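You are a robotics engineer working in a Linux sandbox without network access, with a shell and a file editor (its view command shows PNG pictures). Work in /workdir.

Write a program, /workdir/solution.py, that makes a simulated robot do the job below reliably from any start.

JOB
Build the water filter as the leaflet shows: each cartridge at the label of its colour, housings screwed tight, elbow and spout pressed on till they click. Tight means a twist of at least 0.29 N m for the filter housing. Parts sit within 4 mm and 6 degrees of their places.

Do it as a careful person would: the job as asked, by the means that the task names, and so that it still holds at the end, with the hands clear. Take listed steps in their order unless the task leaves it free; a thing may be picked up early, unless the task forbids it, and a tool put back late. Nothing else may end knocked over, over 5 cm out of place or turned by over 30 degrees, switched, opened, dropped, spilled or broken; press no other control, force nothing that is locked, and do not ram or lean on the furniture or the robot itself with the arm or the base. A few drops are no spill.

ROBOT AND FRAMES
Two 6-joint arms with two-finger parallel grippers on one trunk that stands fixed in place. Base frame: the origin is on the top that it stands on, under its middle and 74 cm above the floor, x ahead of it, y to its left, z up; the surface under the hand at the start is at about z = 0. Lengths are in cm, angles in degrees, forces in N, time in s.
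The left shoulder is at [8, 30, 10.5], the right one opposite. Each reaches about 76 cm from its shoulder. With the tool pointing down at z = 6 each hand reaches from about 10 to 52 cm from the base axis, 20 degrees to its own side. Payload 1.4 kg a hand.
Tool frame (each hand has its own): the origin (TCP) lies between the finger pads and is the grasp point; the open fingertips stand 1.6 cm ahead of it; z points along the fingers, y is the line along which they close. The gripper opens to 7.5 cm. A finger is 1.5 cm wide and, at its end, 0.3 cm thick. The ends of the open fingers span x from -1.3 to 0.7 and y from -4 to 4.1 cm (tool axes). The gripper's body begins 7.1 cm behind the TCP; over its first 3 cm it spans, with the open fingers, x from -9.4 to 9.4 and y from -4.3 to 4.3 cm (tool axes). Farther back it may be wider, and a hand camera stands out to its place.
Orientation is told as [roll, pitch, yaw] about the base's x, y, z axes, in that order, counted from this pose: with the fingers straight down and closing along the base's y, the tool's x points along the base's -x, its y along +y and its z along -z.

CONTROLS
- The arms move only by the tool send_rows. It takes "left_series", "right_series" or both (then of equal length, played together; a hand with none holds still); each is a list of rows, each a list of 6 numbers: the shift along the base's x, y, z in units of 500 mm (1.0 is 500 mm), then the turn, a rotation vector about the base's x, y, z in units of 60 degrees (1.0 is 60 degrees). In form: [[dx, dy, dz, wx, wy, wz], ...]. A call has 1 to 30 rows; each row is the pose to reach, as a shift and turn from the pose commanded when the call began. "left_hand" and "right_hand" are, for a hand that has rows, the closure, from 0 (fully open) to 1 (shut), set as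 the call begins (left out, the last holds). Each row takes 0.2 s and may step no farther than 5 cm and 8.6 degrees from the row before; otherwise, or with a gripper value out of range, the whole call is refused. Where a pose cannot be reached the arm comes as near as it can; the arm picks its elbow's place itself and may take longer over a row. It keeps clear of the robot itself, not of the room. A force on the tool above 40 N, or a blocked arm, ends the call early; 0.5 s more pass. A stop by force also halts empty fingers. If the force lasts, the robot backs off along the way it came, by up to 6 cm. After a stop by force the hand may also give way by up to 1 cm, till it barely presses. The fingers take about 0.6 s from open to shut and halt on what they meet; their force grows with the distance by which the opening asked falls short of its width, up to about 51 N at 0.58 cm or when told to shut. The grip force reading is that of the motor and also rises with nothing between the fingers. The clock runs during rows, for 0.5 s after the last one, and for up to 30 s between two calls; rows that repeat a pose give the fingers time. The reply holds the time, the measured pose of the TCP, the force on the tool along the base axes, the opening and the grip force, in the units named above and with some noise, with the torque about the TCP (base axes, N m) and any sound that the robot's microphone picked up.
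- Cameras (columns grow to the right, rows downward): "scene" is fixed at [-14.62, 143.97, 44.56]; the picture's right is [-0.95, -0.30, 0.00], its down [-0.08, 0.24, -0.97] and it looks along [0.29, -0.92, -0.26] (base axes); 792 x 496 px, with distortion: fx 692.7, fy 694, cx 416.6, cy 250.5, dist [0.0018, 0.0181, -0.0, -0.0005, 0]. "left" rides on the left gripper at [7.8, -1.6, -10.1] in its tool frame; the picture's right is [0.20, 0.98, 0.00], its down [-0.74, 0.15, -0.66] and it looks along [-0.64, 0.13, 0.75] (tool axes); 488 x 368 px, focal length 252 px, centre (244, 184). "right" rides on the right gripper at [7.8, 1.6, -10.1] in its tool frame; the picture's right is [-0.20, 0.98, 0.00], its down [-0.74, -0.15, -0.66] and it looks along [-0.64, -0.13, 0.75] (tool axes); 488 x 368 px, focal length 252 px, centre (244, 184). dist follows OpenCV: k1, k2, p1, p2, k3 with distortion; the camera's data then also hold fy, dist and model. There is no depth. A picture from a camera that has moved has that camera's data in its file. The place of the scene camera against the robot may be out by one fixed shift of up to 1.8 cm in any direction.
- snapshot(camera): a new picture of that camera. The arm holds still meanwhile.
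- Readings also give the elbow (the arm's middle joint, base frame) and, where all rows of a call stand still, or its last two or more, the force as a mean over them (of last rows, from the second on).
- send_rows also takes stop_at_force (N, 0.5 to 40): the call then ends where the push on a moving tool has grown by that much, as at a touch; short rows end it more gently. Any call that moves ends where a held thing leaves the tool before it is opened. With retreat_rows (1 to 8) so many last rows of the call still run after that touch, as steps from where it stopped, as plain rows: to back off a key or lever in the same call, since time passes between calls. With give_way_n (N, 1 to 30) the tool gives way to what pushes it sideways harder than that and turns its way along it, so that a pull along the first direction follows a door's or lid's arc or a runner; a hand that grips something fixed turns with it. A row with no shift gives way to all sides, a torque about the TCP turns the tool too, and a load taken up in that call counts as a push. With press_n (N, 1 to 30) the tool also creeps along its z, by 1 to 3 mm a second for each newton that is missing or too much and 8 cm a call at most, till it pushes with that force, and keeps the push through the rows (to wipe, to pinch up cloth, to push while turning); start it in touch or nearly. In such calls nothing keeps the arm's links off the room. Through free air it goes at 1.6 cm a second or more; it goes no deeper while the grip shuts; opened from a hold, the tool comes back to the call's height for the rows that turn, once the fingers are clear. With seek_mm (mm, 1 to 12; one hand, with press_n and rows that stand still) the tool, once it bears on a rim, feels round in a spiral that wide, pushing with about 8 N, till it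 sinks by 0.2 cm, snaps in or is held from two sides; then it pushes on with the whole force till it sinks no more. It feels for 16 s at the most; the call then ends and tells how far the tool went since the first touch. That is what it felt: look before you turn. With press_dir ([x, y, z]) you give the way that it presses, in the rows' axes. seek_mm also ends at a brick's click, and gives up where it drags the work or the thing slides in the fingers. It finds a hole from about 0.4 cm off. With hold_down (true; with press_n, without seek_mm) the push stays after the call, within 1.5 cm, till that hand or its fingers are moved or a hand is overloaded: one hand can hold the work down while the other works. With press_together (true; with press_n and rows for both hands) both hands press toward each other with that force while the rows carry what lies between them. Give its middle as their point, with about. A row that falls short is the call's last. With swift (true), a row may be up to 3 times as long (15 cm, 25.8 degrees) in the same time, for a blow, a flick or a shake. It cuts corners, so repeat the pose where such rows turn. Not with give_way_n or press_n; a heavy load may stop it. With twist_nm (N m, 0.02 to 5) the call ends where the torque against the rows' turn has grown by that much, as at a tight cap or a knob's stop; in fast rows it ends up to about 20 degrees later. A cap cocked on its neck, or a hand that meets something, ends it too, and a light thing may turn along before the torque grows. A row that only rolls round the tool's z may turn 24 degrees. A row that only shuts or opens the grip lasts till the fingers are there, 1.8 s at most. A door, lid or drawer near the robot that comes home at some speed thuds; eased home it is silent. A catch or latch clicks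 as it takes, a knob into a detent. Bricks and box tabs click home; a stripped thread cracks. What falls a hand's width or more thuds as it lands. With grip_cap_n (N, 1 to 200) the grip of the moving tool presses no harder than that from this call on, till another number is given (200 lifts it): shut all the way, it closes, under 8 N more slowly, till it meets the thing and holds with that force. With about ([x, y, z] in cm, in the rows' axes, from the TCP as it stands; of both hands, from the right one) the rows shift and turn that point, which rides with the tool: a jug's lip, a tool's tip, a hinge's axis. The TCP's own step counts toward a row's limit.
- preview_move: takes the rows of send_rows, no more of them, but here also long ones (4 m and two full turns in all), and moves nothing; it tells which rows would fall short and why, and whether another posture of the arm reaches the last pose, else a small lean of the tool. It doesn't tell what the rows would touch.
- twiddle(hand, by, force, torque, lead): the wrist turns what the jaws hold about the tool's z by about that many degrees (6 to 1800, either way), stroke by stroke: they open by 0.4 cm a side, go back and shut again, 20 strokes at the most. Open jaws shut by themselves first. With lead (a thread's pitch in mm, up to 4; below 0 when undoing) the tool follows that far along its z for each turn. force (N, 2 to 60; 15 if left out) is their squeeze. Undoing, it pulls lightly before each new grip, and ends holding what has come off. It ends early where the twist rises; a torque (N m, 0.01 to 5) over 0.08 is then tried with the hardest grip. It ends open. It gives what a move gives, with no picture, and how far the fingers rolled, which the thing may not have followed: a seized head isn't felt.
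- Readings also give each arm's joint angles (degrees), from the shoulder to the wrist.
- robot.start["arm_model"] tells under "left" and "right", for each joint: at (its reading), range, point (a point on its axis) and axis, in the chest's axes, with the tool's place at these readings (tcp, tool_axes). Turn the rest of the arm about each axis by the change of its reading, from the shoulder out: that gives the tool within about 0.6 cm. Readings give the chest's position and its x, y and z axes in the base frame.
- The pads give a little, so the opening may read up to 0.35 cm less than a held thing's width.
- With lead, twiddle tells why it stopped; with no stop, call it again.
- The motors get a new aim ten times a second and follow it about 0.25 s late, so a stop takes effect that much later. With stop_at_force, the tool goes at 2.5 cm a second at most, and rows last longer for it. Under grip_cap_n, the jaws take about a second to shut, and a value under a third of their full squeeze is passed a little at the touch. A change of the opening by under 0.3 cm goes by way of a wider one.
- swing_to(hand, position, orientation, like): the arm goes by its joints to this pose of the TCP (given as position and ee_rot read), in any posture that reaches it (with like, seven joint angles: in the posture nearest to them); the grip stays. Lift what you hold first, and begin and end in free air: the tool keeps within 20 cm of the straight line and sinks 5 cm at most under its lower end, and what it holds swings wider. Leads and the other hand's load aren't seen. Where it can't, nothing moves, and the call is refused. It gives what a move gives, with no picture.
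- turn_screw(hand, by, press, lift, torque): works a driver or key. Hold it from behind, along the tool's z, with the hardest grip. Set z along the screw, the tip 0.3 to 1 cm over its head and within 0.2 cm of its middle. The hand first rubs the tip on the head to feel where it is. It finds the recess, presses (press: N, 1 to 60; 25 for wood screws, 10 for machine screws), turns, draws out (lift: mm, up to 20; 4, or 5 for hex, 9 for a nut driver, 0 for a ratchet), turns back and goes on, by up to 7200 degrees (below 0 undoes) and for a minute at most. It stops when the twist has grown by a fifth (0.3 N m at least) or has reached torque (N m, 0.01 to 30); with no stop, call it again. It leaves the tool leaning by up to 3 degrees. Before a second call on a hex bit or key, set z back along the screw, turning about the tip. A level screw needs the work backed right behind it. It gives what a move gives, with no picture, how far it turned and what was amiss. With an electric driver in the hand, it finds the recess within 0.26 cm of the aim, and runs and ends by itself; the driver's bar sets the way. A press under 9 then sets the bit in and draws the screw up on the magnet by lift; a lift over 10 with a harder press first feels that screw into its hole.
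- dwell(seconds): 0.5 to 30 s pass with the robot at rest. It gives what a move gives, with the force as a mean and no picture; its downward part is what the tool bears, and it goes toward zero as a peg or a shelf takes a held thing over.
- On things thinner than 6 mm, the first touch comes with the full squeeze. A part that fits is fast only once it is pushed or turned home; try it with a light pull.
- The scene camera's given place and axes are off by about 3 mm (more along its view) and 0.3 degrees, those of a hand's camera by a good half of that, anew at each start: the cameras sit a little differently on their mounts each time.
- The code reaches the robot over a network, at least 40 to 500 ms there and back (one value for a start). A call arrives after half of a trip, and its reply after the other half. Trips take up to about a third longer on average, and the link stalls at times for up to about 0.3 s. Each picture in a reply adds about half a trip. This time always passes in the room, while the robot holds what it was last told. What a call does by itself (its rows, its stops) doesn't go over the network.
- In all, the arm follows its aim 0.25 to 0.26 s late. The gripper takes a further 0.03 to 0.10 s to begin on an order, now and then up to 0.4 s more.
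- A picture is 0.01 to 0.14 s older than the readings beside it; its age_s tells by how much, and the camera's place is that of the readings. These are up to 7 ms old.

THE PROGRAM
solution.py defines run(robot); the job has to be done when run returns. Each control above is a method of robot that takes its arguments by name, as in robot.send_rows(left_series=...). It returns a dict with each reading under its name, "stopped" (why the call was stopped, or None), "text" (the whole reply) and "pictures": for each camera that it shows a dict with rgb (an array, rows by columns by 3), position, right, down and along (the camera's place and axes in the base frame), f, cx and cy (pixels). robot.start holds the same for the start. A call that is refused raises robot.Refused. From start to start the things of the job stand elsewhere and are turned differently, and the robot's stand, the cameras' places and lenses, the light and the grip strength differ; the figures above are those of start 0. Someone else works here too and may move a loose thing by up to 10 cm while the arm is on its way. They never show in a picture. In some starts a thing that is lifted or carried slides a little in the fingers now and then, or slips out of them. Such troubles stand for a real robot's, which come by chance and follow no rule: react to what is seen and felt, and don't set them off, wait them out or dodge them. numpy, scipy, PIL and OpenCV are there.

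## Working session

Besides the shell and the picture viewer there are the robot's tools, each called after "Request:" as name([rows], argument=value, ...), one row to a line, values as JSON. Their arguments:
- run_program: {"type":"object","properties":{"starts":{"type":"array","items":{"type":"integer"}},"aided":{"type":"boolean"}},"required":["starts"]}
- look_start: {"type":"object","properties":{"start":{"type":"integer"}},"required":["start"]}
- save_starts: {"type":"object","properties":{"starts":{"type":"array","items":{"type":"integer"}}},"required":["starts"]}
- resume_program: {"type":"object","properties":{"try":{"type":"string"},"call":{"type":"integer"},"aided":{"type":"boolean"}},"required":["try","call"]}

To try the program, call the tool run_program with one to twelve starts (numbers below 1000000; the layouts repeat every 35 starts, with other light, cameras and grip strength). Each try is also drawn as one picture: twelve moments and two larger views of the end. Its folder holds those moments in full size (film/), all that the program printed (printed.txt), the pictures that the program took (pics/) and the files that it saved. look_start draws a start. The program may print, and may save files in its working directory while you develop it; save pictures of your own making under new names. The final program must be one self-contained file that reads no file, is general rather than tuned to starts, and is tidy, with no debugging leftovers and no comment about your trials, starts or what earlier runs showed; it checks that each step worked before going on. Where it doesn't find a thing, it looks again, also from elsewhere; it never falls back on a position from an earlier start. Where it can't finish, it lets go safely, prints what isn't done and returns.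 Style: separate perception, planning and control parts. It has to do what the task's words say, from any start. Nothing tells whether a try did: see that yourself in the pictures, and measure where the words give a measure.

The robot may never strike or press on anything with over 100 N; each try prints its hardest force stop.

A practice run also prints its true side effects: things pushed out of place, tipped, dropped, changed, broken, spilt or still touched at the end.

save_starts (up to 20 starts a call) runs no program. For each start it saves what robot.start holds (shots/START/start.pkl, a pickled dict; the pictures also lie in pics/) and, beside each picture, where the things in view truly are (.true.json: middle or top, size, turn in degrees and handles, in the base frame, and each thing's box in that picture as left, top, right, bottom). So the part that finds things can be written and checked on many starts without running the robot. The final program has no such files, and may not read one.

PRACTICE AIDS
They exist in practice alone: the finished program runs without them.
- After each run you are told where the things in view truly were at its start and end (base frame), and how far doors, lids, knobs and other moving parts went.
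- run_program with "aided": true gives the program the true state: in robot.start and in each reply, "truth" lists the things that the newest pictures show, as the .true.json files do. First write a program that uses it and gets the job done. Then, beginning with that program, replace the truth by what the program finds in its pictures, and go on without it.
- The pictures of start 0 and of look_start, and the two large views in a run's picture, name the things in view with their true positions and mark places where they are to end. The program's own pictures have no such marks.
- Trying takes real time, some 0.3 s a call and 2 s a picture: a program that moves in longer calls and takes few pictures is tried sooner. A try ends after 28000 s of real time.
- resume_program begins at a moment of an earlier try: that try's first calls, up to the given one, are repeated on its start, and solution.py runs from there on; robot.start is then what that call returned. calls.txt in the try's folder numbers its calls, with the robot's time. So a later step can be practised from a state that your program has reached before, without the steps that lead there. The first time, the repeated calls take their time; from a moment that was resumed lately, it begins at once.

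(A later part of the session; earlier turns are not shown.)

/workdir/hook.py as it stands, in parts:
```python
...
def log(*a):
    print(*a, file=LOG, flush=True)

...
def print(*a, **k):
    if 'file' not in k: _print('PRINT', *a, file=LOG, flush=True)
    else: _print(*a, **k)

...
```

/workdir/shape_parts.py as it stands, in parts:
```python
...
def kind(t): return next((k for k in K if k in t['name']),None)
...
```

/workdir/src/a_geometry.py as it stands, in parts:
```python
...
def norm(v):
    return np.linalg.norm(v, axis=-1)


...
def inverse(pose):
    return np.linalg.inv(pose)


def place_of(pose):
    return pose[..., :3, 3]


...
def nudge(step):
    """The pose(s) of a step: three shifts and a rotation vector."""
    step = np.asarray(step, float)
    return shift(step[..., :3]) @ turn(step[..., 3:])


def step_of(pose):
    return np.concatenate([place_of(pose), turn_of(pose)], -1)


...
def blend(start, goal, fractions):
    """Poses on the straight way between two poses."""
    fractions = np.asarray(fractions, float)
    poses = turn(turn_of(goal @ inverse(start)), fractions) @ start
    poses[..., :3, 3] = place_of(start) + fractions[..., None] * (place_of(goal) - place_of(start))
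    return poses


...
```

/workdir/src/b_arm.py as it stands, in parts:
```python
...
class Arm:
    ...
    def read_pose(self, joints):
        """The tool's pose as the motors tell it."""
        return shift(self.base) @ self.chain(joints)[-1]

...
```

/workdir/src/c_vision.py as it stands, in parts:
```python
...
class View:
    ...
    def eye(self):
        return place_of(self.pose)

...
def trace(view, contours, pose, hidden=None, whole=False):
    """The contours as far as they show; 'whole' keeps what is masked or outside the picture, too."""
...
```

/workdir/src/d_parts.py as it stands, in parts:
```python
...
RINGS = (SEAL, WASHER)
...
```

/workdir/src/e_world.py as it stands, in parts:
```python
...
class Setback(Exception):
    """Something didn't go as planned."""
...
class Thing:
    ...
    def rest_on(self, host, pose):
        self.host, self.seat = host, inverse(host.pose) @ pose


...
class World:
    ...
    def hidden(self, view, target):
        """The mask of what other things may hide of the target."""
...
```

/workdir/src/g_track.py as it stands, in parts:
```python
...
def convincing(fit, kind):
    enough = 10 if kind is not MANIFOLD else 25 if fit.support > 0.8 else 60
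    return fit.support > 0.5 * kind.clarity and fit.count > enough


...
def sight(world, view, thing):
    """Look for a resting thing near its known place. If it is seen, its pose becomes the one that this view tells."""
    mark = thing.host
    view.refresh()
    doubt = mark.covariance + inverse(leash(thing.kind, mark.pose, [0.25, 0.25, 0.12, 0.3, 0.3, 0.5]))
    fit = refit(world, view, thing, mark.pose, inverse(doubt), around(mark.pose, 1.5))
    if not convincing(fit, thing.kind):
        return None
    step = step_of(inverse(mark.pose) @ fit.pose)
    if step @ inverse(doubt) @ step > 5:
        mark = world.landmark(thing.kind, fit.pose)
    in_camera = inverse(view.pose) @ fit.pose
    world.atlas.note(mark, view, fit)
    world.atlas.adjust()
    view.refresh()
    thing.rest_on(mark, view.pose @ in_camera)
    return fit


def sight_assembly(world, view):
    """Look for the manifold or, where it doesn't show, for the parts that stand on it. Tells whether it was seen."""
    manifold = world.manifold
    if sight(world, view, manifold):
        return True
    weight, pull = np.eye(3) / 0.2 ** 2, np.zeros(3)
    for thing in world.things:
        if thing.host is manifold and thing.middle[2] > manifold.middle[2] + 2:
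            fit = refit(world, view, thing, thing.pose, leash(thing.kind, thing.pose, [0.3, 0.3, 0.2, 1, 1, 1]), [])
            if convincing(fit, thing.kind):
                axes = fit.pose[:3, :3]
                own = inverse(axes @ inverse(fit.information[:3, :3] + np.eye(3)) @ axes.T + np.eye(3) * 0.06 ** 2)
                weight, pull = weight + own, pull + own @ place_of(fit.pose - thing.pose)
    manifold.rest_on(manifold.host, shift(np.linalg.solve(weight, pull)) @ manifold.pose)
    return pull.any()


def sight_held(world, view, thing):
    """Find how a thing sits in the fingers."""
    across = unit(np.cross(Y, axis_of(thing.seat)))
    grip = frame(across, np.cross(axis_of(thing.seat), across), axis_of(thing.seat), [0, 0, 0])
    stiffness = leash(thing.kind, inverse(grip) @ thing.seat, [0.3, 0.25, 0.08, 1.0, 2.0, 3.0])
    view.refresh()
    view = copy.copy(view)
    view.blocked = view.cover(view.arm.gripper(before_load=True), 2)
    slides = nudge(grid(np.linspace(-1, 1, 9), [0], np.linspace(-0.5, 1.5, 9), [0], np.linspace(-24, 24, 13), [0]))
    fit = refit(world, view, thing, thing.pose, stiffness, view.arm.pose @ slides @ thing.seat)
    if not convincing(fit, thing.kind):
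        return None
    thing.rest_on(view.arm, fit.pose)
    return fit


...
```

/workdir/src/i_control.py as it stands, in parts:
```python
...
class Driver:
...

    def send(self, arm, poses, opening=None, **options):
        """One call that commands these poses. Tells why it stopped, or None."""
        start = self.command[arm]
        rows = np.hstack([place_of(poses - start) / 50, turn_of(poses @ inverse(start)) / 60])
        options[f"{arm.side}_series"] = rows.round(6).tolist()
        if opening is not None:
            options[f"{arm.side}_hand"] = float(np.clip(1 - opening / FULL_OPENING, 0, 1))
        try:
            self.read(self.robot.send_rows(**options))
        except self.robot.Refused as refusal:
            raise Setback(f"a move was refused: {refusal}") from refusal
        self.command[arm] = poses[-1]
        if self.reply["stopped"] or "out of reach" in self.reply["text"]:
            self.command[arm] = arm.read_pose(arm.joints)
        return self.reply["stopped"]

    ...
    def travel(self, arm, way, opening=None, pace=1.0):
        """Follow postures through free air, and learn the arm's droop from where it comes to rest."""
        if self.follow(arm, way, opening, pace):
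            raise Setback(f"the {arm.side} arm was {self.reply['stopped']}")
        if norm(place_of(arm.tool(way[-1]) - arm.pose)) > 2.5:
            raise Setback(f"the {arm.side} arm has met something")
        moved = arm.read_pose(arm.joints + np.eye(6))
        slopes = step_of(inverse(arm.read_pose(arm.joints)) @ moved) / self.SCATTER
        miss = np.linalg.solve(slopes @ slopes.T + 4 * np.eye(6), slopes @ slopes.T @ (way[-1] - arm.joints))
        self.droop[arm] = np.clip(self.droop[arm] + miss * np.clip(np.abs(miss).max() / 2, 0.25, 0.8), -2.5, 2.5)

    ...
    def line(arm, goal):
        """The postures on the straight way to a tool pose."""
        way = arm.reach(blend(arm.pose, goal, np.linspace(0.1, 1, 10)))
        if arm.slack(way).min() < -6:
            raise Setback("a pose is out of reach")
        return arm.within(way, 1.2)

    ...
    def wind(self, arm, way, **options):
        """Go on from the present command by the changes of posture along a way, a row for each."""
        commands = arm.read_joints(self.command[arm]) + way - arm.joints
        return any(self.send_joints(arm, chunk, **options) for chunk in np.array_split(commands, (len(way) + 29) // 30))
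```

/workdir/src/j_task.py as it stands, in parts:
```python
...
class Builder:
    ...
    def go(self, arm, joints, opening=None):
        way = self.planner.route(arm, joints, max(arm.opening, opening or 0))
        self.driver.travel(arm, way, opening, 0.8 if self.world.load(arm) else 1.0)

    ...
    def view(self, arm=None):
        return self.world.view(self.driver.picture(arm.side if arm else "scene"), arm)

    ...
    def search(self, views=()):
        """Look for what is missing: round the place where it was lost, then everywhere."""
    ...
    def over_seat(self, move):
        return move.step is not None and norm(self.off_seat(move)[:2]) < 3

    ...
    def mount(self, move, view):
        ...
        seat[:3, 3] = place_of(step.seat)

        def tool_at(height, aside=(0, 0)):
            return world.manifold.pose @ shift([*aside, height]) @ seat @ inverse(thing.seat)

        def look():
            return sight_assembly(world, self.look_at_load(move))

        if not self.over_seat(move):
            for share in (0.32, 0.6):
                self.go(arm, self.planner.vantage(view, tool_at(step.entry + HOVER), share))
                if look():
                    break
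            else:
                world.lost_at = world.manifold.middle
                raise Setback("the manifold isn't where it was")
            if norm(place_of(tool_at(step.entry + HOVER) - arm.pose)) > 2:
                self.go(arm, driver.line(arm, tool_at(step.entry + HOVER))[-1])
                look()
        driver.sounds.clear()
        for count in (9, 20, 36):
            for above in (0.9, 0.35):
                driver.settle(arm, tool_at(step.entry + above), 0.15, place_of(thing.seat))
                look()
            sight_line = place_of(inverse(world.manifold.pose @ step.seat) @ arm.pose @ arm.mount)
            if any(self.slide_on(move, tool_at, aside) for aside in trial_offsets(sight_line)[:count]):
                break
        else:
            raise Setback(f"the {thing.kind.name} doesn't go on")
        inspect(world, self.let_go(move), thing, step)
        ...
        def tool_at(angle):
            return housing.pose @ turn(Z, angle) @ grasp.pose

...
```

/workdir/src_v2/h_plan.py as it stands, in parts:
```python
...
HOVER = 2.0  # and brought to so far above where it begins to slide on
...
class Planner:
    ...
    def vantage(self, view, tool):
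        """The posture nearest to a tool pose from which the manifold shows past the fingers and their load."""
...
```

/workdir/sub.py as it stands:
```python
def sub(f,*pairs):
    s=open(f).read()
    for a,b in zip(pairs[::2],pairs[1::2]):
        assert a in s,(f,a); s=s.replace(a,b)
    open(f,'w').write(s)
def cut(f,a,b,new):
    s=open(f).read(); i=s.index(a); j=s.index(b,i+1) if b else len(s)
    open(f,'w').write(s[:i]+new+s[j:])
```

View /workdir/v/a.png

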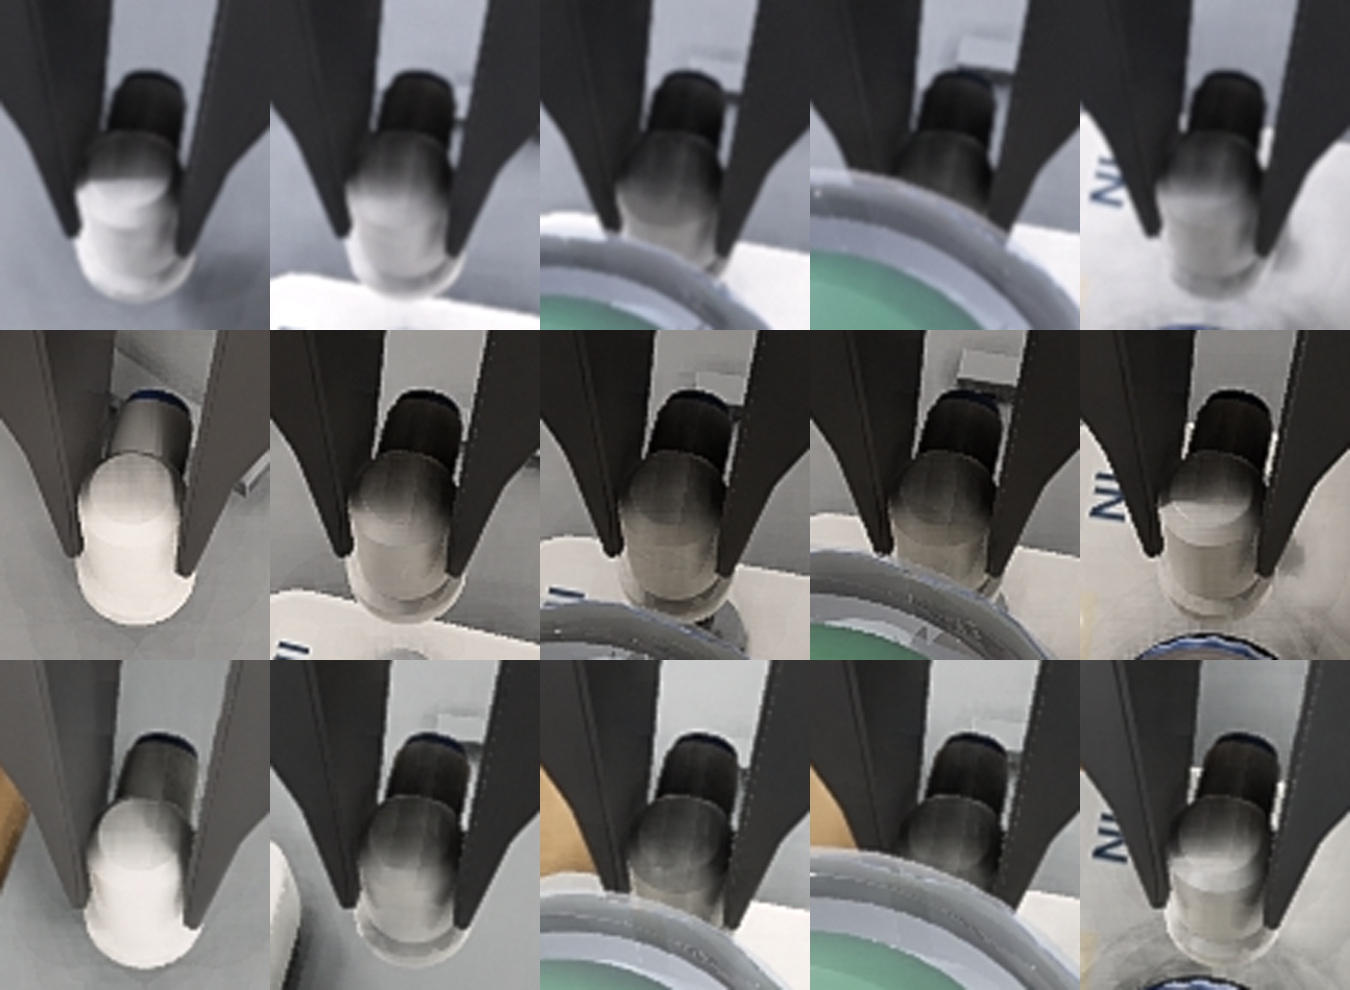

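```bash
cd /workdir && python - <<'EOF'
import re,glob,numpy as np
for f in sorted(glob.glob('runs/01[56]_start*/log.txt')):
    F=[]
    for l in open(f):
        if 'ADVANCE housing' in l: break
        m=re.search(r' F \[(.*?)\]',l)
        if m and 'stop_at' not in l: F.append(eval(m[1]))
    F=np.array(F); print(f[5:-8],np.percentile(F[:,2],[5,50,95,99]).round(1),np.percentile(np.linalg.norm(F,axis=1),[50,95,99]).round(1),end=' | ')
EOF
echo; ./ll 016_start10 1003 1072 | cut -c1-190 | tail -52
```

```text
015_start0 [-3.8  0.8  3.5  5.3] [2.9 7.8 9.9] | 015_start1 [-3.6  0.7  3.2  5.3] [ 3.  8. 10.] | 015_start10 [-3.6  1.   4.2  8.3] [2.8 6.5 9. ] | 015_start13 [-3.2  1.   3.9  5. ] [2.3 5.2 7.2] | 015_start16 [-3.2  0.8  2.9  4.6] [2.5 5.8 7.5] | 015_start20 [-2.8  0.5  2.6  4.6] [2.3 6.5 8.7] | 015_start21 [-4.   0.5  3.   4.3] [2.5 6.4 8.1] | 015_start23 [-3.6  0.8  3.   5.4] [2.6 7.4 8.6] | 015_start26 [-2.7  0.7  2.6  2.9] [2.6 6.5 7.9] | 015_start28 [-3.9  0.8  2.9  4.3] [2.8 6.4 8.8] | 015_start32 [-2.9  0.7  2.7  4.6] [2.2 5.8 9.1] | 015_start7 [-3.2  0.8  3.4  3.8] [ 3.1  8.7 10.3] | 016_start0 [-2.8  0.7  2.5  3.3] [2.2 6.1 8.1] | 016_start1 [-2.8  0.6  2.6  3.2] [2.6 6.6 9.3] | 016_start10 [-3.   0.8  2.6  3.7] [2.4 6.4 7.8] | 016_start11 [-2.4  0.8  2.7  3.4] [2.9 7.  9.3] | 016_start13 [-3.1  0.7  2.4  3. ] [2.1 5.5 8. ] | 016_start14 [-2.5  0.3  2.3  3. ] [2.4 7.  8.3] | 016_start15 [-2.8  0.7  2.6  3.7] [2.3 6.4 9.2] | 016_start16 [-4.   0.6  3.1  3.6] [2.5 6.4 9.9] | 016_start21 [-2.4  0.7  2.3  2.9] [2.2 5.4 7.3] | 016_start23 [-3.6  0.6  2.5  3.1] [ 2.4  7.4 10.2] | 016_start28 [-3.1  0.7  2.4  3.8] [2.4 6.3 8.8] | 016_start8 [-3.1  0.4  2.4  3.6] [2.5 6.6 9.6] | 
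MOVE elbow left tilt -10 cost 4.1 [49.87 21.11 2.41] -> [29.82 10.44 4.29] IN
#617 t1072 l n27 {left_hand: 0.53} [51.23,22.82,11.98] F [5.5,-0.5,2.1] w 3.47 0.0 
#618s fit elbow sup 0.76 n 35 moved [0.18 0.07 0.15] turn 0.9 tilt 0.0
#619 t1074 l n6 [50.23,22.24,8.5] F [4.8,0.4,1.0] w 3.47 0.1 
#620s fit elbow sup 0.74 n 37 moved [ 0. -0.23 0.19] turn 0.2 tilt 0.2
#621 t1075 l n5 [50.1,21.32,5.09] F [-2.4,0.8,0.4] w 3.47 0.0 
#622 t1077 l n3 [50.19,21.14,4.51] F [0.1,-0.1,0.8] w 3.47 0.1 
#623 t1078 l n2 [50.12,21.16,4.26] F [2.2,-0.2,2.2] w 3.47 0.1 
#624 t1079 l n3 {grip_cap_n: 200,left_hand: 1.0} [50.11,21.17,4.26] F [1.5,-0.6,0.1] w 1.77 49.5 
#625 t1080 l n2 {left_hand: 1.0} [50.11,21.17,4.26] F [1.3,0.2,0.8] w 1.76 50.0 
#626 t1081 l n5 [50.14,21.21,6.53] F [-0.8,0.2,-1.3] w 1.76 50.0 
#627s fit elbow sup 0.60 n 23 moved [ 0.02 -0.09 0.05] turn 0.9 tilt 1.1
#628 t1087 l n23 [32.58,10.04,10.73] F [4.2,-2.0,0.4] w 1.76 49.9 
#629s fit elbow sup 0.62 n 24 moved [-0.03 0. 0.05] turn 1.2 tilt 2.2
 fit manifold sup 0.92 n 87 moved [-0.08 0.17 -0.03] turn 0.4 tilt 1.2 err [0.07 0.14 0.04] ttilt 1 [0.0,7.6]
#630 t1089 l n5 [29.47,9.95,10.72] F [3.8,-3.0,1.8] w 1.76 50.2 
#631s fit elbow sup 0.61 n 17 moved [ 0.02 -0.03 0.04] turn 0.8 tilt 1.8
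 fit manifold sup 0.99 n 10 moved [-0.1 0.01 0.02] turn 0.0 tilt 1.2 err [0. 0.03 0.07] ttilt 1 [0.0,7.6]
 fit housing sup 0.39 n 8 moved [-0. -0.06 0.1 ] turn 0.5 tilt 0.8 err [ 0.09 -0.05 0.12] ttilt 1 [4.2,15.8]
#632 t1091 l n3 [29.47,10.11,9.62] F [-0.6,0.1,1.1] w 1.76 49.9 
#633s fit elbow sup 0.64 n 17 moved [ 1.65 -0.26 -0.98] turn 23.8 tilt 25.5
 fit manifold sup 0.98 n 4 moved [-0.03 0.1 -0.01] turn 0.1 tilt 1.2 err [0.07 0.12 0.05] ttilt 1 [0.0,7.6]
 fit housing sup 0.37 n 7 moved [ 0.04 -0.03 0.18] turn 0.3 tilt 0.9 err [ 0.11 -0.02 0.2 ] ttilt 1 [4.2,15.8]
PRINT Trying again: a pose is out of reach.
#634 t1096 l n23 [50.11,21.54,8.26] F [0.4,-0.1,0.9] w 1.76 49.9 
#635s fit elbow sup 0.68 n 22 moved [-0.09 0. 0.02] turn 3.9 tilt 0.5
#636 t1099 l n7 S15 [50.19,21.44,5.34] F [3.6,1.2,0.7] w 1.76 49.8 
#637 t1100 l n3 {left_hand: 0.53} [50.16,21.41,5.31] F [5.0,1.6,1.5] w 3.45 0.0 
#638 t1102 l n6 [50.43,24.2,9.65] F [-5.5,-1.8,-0.7] w 3.45 0.1 
#639s fit elbow sup 0.45 n 22 moved [-0.22 -0.09 -0.01] turn 27.0 tilt 0.2
=== ADVANCE elbow 1 call 639 cpu 45
 mem 244 MB wall 38
#640 t1105 l n11 {left_hand: 0.96} [43.41,10.57,23.73] F [8.2,-1.3,4.4] w 0.32 0.0 
#641s
#642 t1110 l n19 {left_hand: 0.96} [48.35,28.09,24.2] F [-1.4,-0.3,-1.9] w 0.32 0.1 
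#643s
#644 t1113 l n14 {left_hand: 0.96} [30.66,24.07,23.51] F [4.5,-0.1,4.1] w 0.32 0.1 
#645s
MOVE elbow left tilt -10 cost 3.0 [49.57 20.95 2.41] -> [29.76 10.47 4.25] IN
#646 t1132 l n18 {left_hand: 0.53} [50.36,22.8,12.67] F [3.0,-0.2,0.8] w 3.53 0.1 
#647s fit elbow sup 0.34 n 15 moved [ 0.17 -0.12 0. ] turn 0.1 tilt 0.1
PRINT Trying again: the elbow isnt where it was.
#648 t1133 l n3 {left_hand: 0.53} [50.38,22.76,12.51] F [5.4,-0.2,1.1] w 3.53 0.0 
#649 t1134 l n4 [51.92,22.94,14.56] F [-4.9,-1.0,-2.2] w 3.53 0.0 
=== ADVANCE elbow 1 call 649 cpu 59
```

```bash
cd /workdir && cat > q.py <<'EOF'
from sub import *
sub('src/i_control.py','''        start = self.command[arm]
        rows =''','''        start = self.command[arm]
        if np.any(norm(step_of(inverse(start) @ poses[0]).reshape(2, 3)) > [4.8, 8.3]):
            poses = np.vstack([blend(start, poses[0], np.array([1, 2]) / 3), poses])
        rows =''',
'''    def send(self''','''    def bears(self, arm):
        """Whether the tool rests on something."""
        return self.reply[f"{arm.side}_ft_force"][2] > 5.5

    def send(self''',
'''        moved = arm.read_pose(arm.joints + np.eye(6))
''','''        if self.bears(arm):
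            return
        moved = arm.read_pose(arm.joints + np.eye(6))
''',
'np.array_split(commands, (len(way) + 29) // 30)','np.array_split(commands, len(way) // 29 + 1)')
cut('src/j_task.py','''        if not self.over_seat(move):
            for share''','''            for above in''','''        def approach():
            for share in (0.32, 0.6):
                self.go(arm, self.planner.vantage(view, tool_at(step.entry + HOVER), share))
                if look():
                    break
            else:
                world.lost_at = world.manifold.middle
                raise Setback("the manifold isn't where it was")
            if norm(place_of(tool_at(step.entry + HOVER) - arm.pose)) > 2:
                self.go(arm, driver.line(arm, tool_at(step.entry + HOVER))[-1])
                look()

        driver.sounds.clear()
        for count in (7, 16, 30):
            if not (thing.kind in RINGS and self.over_seat(move)):
                approach()
''')
sub('src/g_track.py','''    """Find how a thing sits in the fingers."""''','''    """Find how a thing sits in the fingers, unless other things hide too much of it."""''',
'''    slides = nudge(''','''    whole, shown = (trace(view, thing.kind.contours, thing.pose, mask) for mask in (None, world.hidden(view, thing)))
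    if shown.weights.sum() < min(0.92 * whole.weights.sum(), 60):
        return
    slides = nudge(''',
'''    if not convincing(fit, thing.kind):
        return None
    thing.rest_on(view.arm, fit.pose)
    return fit
''','''    if convincing(fit, thing.kind):
        thing.rest_on(view.arm, fit.pose)
''')
EOF
python q.py; grep -n "^def blend" -A5 src/a_geometry.py; python build.py truthlib.py hook.py; ./ll 016_start8 $(( $(grep -n "SLIDE cap False" runs/016_start8/log.txt | head -1 | cut -d: -f1) - 20 )) $(grep -n "SLIDE cap False" runs/016_start8/log.txt | head -1 | cut -d: -f1); grep -A12 "rel before" runs/016_start8/log.txt | grep -B1 "SLIDE cap" --no-group-separator | grep -v fit | head -0;  grep "rel before\|SLIDE" runs/016_start8/log.txt | paste - - | grep cap | sed 's/  */ /g'; ./ll 016_start10 283 312
```

```text
113:def blend(start, goal, fractions):
114-    """Poses on the straight way between two poses."""
115-    fractions = np.asarray(fractions, float)
116-    poses = turn(turn_of(goal @ inverse(start)), fractions) @ start
117-    poses[..., :3, 3] = place_of(start) + fractions[..., None] * (place_of(goal) - place_of(start))
118-    return poses
#338 t524 r n5 [34.82,6.51,17.8] F [1.0,1.5,2.0] w 4.43 17.0 
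#339s fit cap sup 0.79 n 48 moved [ 0.14 0.09 -0.03] turn 1.1 tilt 2.0 err [ 0.29 -0.18 -0.12] ttilt 1 [16.4,18.3]
 fit manifold sup 0.91 n 49 moved [ 0.09 -0.11 -0.04] turn 0.4 tilt 0.1 err [ 0.2 -0.27 -0.02] ttilt 0 [0.7,7.5]
#340 t526 r n3 [34.98,6.46,17.02] F [-3.5,-4.5,-2.5] w 4.43 16.6 
#341 t527 r n2 [34.9,6.51,17.02] F [0.2,0.3,0.2] w 4.43 17.1 
#342 t528 r n2 [34.87,6.47,16.65] F [0.9,2.0,2.0] w 4.43 17.3 
#343s fit cap sup 0.81 n 50 moved [ 0.01 0.02 -0.04] turn 1.0 tilt 1.3 err [ 0.22 -0.12 -0.15] ttilt 1 [15.2,17.1]
 fit manifold sup 0.92 n 79 moved [-0.03 -0.15 0.01] turn 0.3 tilt 0.1 err [ 0.08 -0.32 0.02] ttilt 0 [0.7,7.5]
#344 t530 r n2 [34.74,6.32,16.05] F [-5.1,-5.2,-4.1] w 4.43 16.6 
#345s fit cap sup 0.79 n 48 moved [ 0.04 0.04 -0.01] turn 0.3 tilt 0.2 err [ 0.33 -0.02 -0.19] ttilt 2 [14.5,16.5]
 fit manifold sup 0.93 n 91 moved [-0.01 -0.12 -0.02] turn 0.2 tilt 0.1 err [ 0.1 -0.29 -0.01] ttilt 0 [0.7,7.5]
 rel before [ 0.01 -0.04 1.04] [0. 0.]
#346 t532 r n3 S15 [34.7,6.35,15.68] F [-0.5,1.3,0.8] w 4.43 16.9 
#347 t533 r n3 S15 [35.11,6.75,15.53] F [2.8,3.7,4.3] w 4.43 16.9 
#348 t535 r n4 [35.14,6.75,16.43] F [-2.4,-3.8,-3.2] w 4.43 16.7 
#349s fit cap sup 0.85 n 52 moved [ 0.02 -0. -0.01] turn 0.2 tilt 1.5 err [ 0.35 0.03 -0.18] ttilt 1 [14.9,16.8]
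 SLIDE cap False [-0.45 0.39 1.44]
 rel before [-0.07 -0. 1.13] [0. 0.]	 SLIDE cap True [0.07 0.14 0.04]
 rel before [-0.1 0. 1.18] [0. 0.]	 SLIDE cap True [-0.06 0.11 0.04]
 rel before [ 0.01 -0.04 1.04] [0. 0.]	 SLIDE cap False [-0.45 0.39 1.44]
 rel before [-0.45 0.39 1.44] [-0.09 0.13]	 SLIDE cap False [-0.54 0.37 1.42]
 rel before [-0.54 0.37 1.42] [ 0.09 -0.13]	 SLIDE cap False [-0.44 0.19 1.49]
 rel before [-0.44 0.19 1.49] [0.06 0.15]	 SLIDE cap False [-0.38 0.45 1.29]
 rel before [-0.38 0.45 1.29] [0.16 0.02]	 SLIDE cap False [-0.04 0.11 1.28]
 rel before [-0.04 0.11 1.28] [-0.06 -0.15]	 SLIDE cap False [-0.46 0.22 1.2 ]
 rel before [-0.46 0.22 1.2 ] [-0.16 -0.02]	 SLIDE cap False [-0.46 0.28 1.55]
 rel before [-0.46 0.28 1.55] [-0.19 0.26]	 SLIDE cap False [-0.54 0.46 1.25]
 rel before [-0.54 0.46 1.25] [ 0.19 -0.26]	 SLIDE cap False [-0.12 -0.07 1.51]
 rel before [ 0.02 -0.03 1.08] [0. 0.]	 SLIDE cap False [-0.46 0.35 1.51]
 rel before [-0.46 0.35 1.51] [-0.1 0.13]	 SLIDE cap True [-0.32 0.31 -0.08]
#183 t270 r n2 [7.22,11.74,9.43] F [0.1,1.0,2.2] w 2.68 13.4 
#184s fit washer sup 0.79 n 28 moved [ 0.02 0.02 -0.01] turn 0.8 tilt 2.0 err [ 0.2 -0.18 0.18] ttilt 4 [7.3,8.0]
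 fit manifold sup 0.91 n 177 moved [ 0.05 0.02 -0.1 ] turn 0.2 tilt 1.2 err [ 0.16 -0.03 -0.03] ttilt 1 [0.0,7.6]
 rel before [-0.02 -0.03 2.39] [0. 0.]
#185 t272 r n3 S15 [7.23,11.75,8.91] F [0.7,0.0,2.3] w 2.68 12.7 
#186 t273 r n3 S15 [7.2,11.66,8.52] F [-0.3,2.4,2.9] w 2.68 12.6 
#187s fit washer sup 0.85 n 30 moved [ 0.06 0.46 -0.38] turn 19.8 tilt 19.9 err [ 0.21 0.36 -0.29] ttilt 23 [5.9,7.6]
#188 t274 r n4 [7.23,11.67,10.39] F [0.3,-1.1,-1.9] w 2.68 12.9 
#189s fit washer sup 0.83 n 29 moved [-0.01 -0.07 0.05] turn 1.6 tilt 21.5 err [ 0.21 0.23 -0.18] ttilt 23 [7.8,9.4]
 SLIDE washer False [-0.08 -0.36 3.02]
 rel before [-0.08 -0.36 3.02] [-0. -0.16]
#190 t278 r n15 [7.2,10.82,8.94] F [0.3,2.4,0.1] w 2.68 12.6 
#191 t279 r n2 [7.2,10.81,8.94] F [-0.3,2.9,0.5] w 2.68 13.5 
#192 t280 r n3 S15 [7.19,11.03,8.66] F [0.2,1.7,0.6] w 2.68 12.6 
#193 t282 r n3 S15 [7.19,11.15,8.05] F [0.2,-1.8,-0.4] w 2.68 12.4 
#194s fit washer sup 0.68 n 23 moved [-0.02 -0.09 0.02] turn 0.2 tilt 1.5 err [0.16 0.37 0.02] ttilt 1 [6.3,6.8]
#195 t283 r n3 S15 [7.28,11.16,7.7] F [-1.1,0.3,1.3] w 2.68 12.8 
 SLIDE washer True [-0.07 -0.29 0.84]
#196 t284 r n3 {right_hand: 0.41} [7.27,11.15,7.68] F [-1.4,-2.0,-0.1] w 4.4 0.0 
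#197 t286 r n5 [7.76,7.9,11.34] F [-0.5,2.7,0.3] w 4.4 0.2 
#198s fit manifold sup 0.86 n 132 moved [0.07 0.1 0.19] turn 0.6 tilt 1.2 err [0.19 0.05 0.26] ttilt 1 [0.0,7.6]
PRINT Trying again: the washer doesnt sit right.
=== ADVANCE washer 1 call 198 cpu 23
 mem 244 MB wall 7
```

```bash
cd /workdir; wc -l src/*.py solution.py
```

```text
   199 src/a_geometry.py
   193 src/b_arm.py
    86 src/c2_atlas.py
   305 src/c_vision.py
   173 src/d_parts.py
   173 src/e_world.py
    72 src/f_detect.py
   256 src/g2_find.py
   146 src/g_track.py
   449 src/h_plan.py
   149 src/i_control.py
   345 src/j_task.py
  2691 solution.py
  5237 total
```

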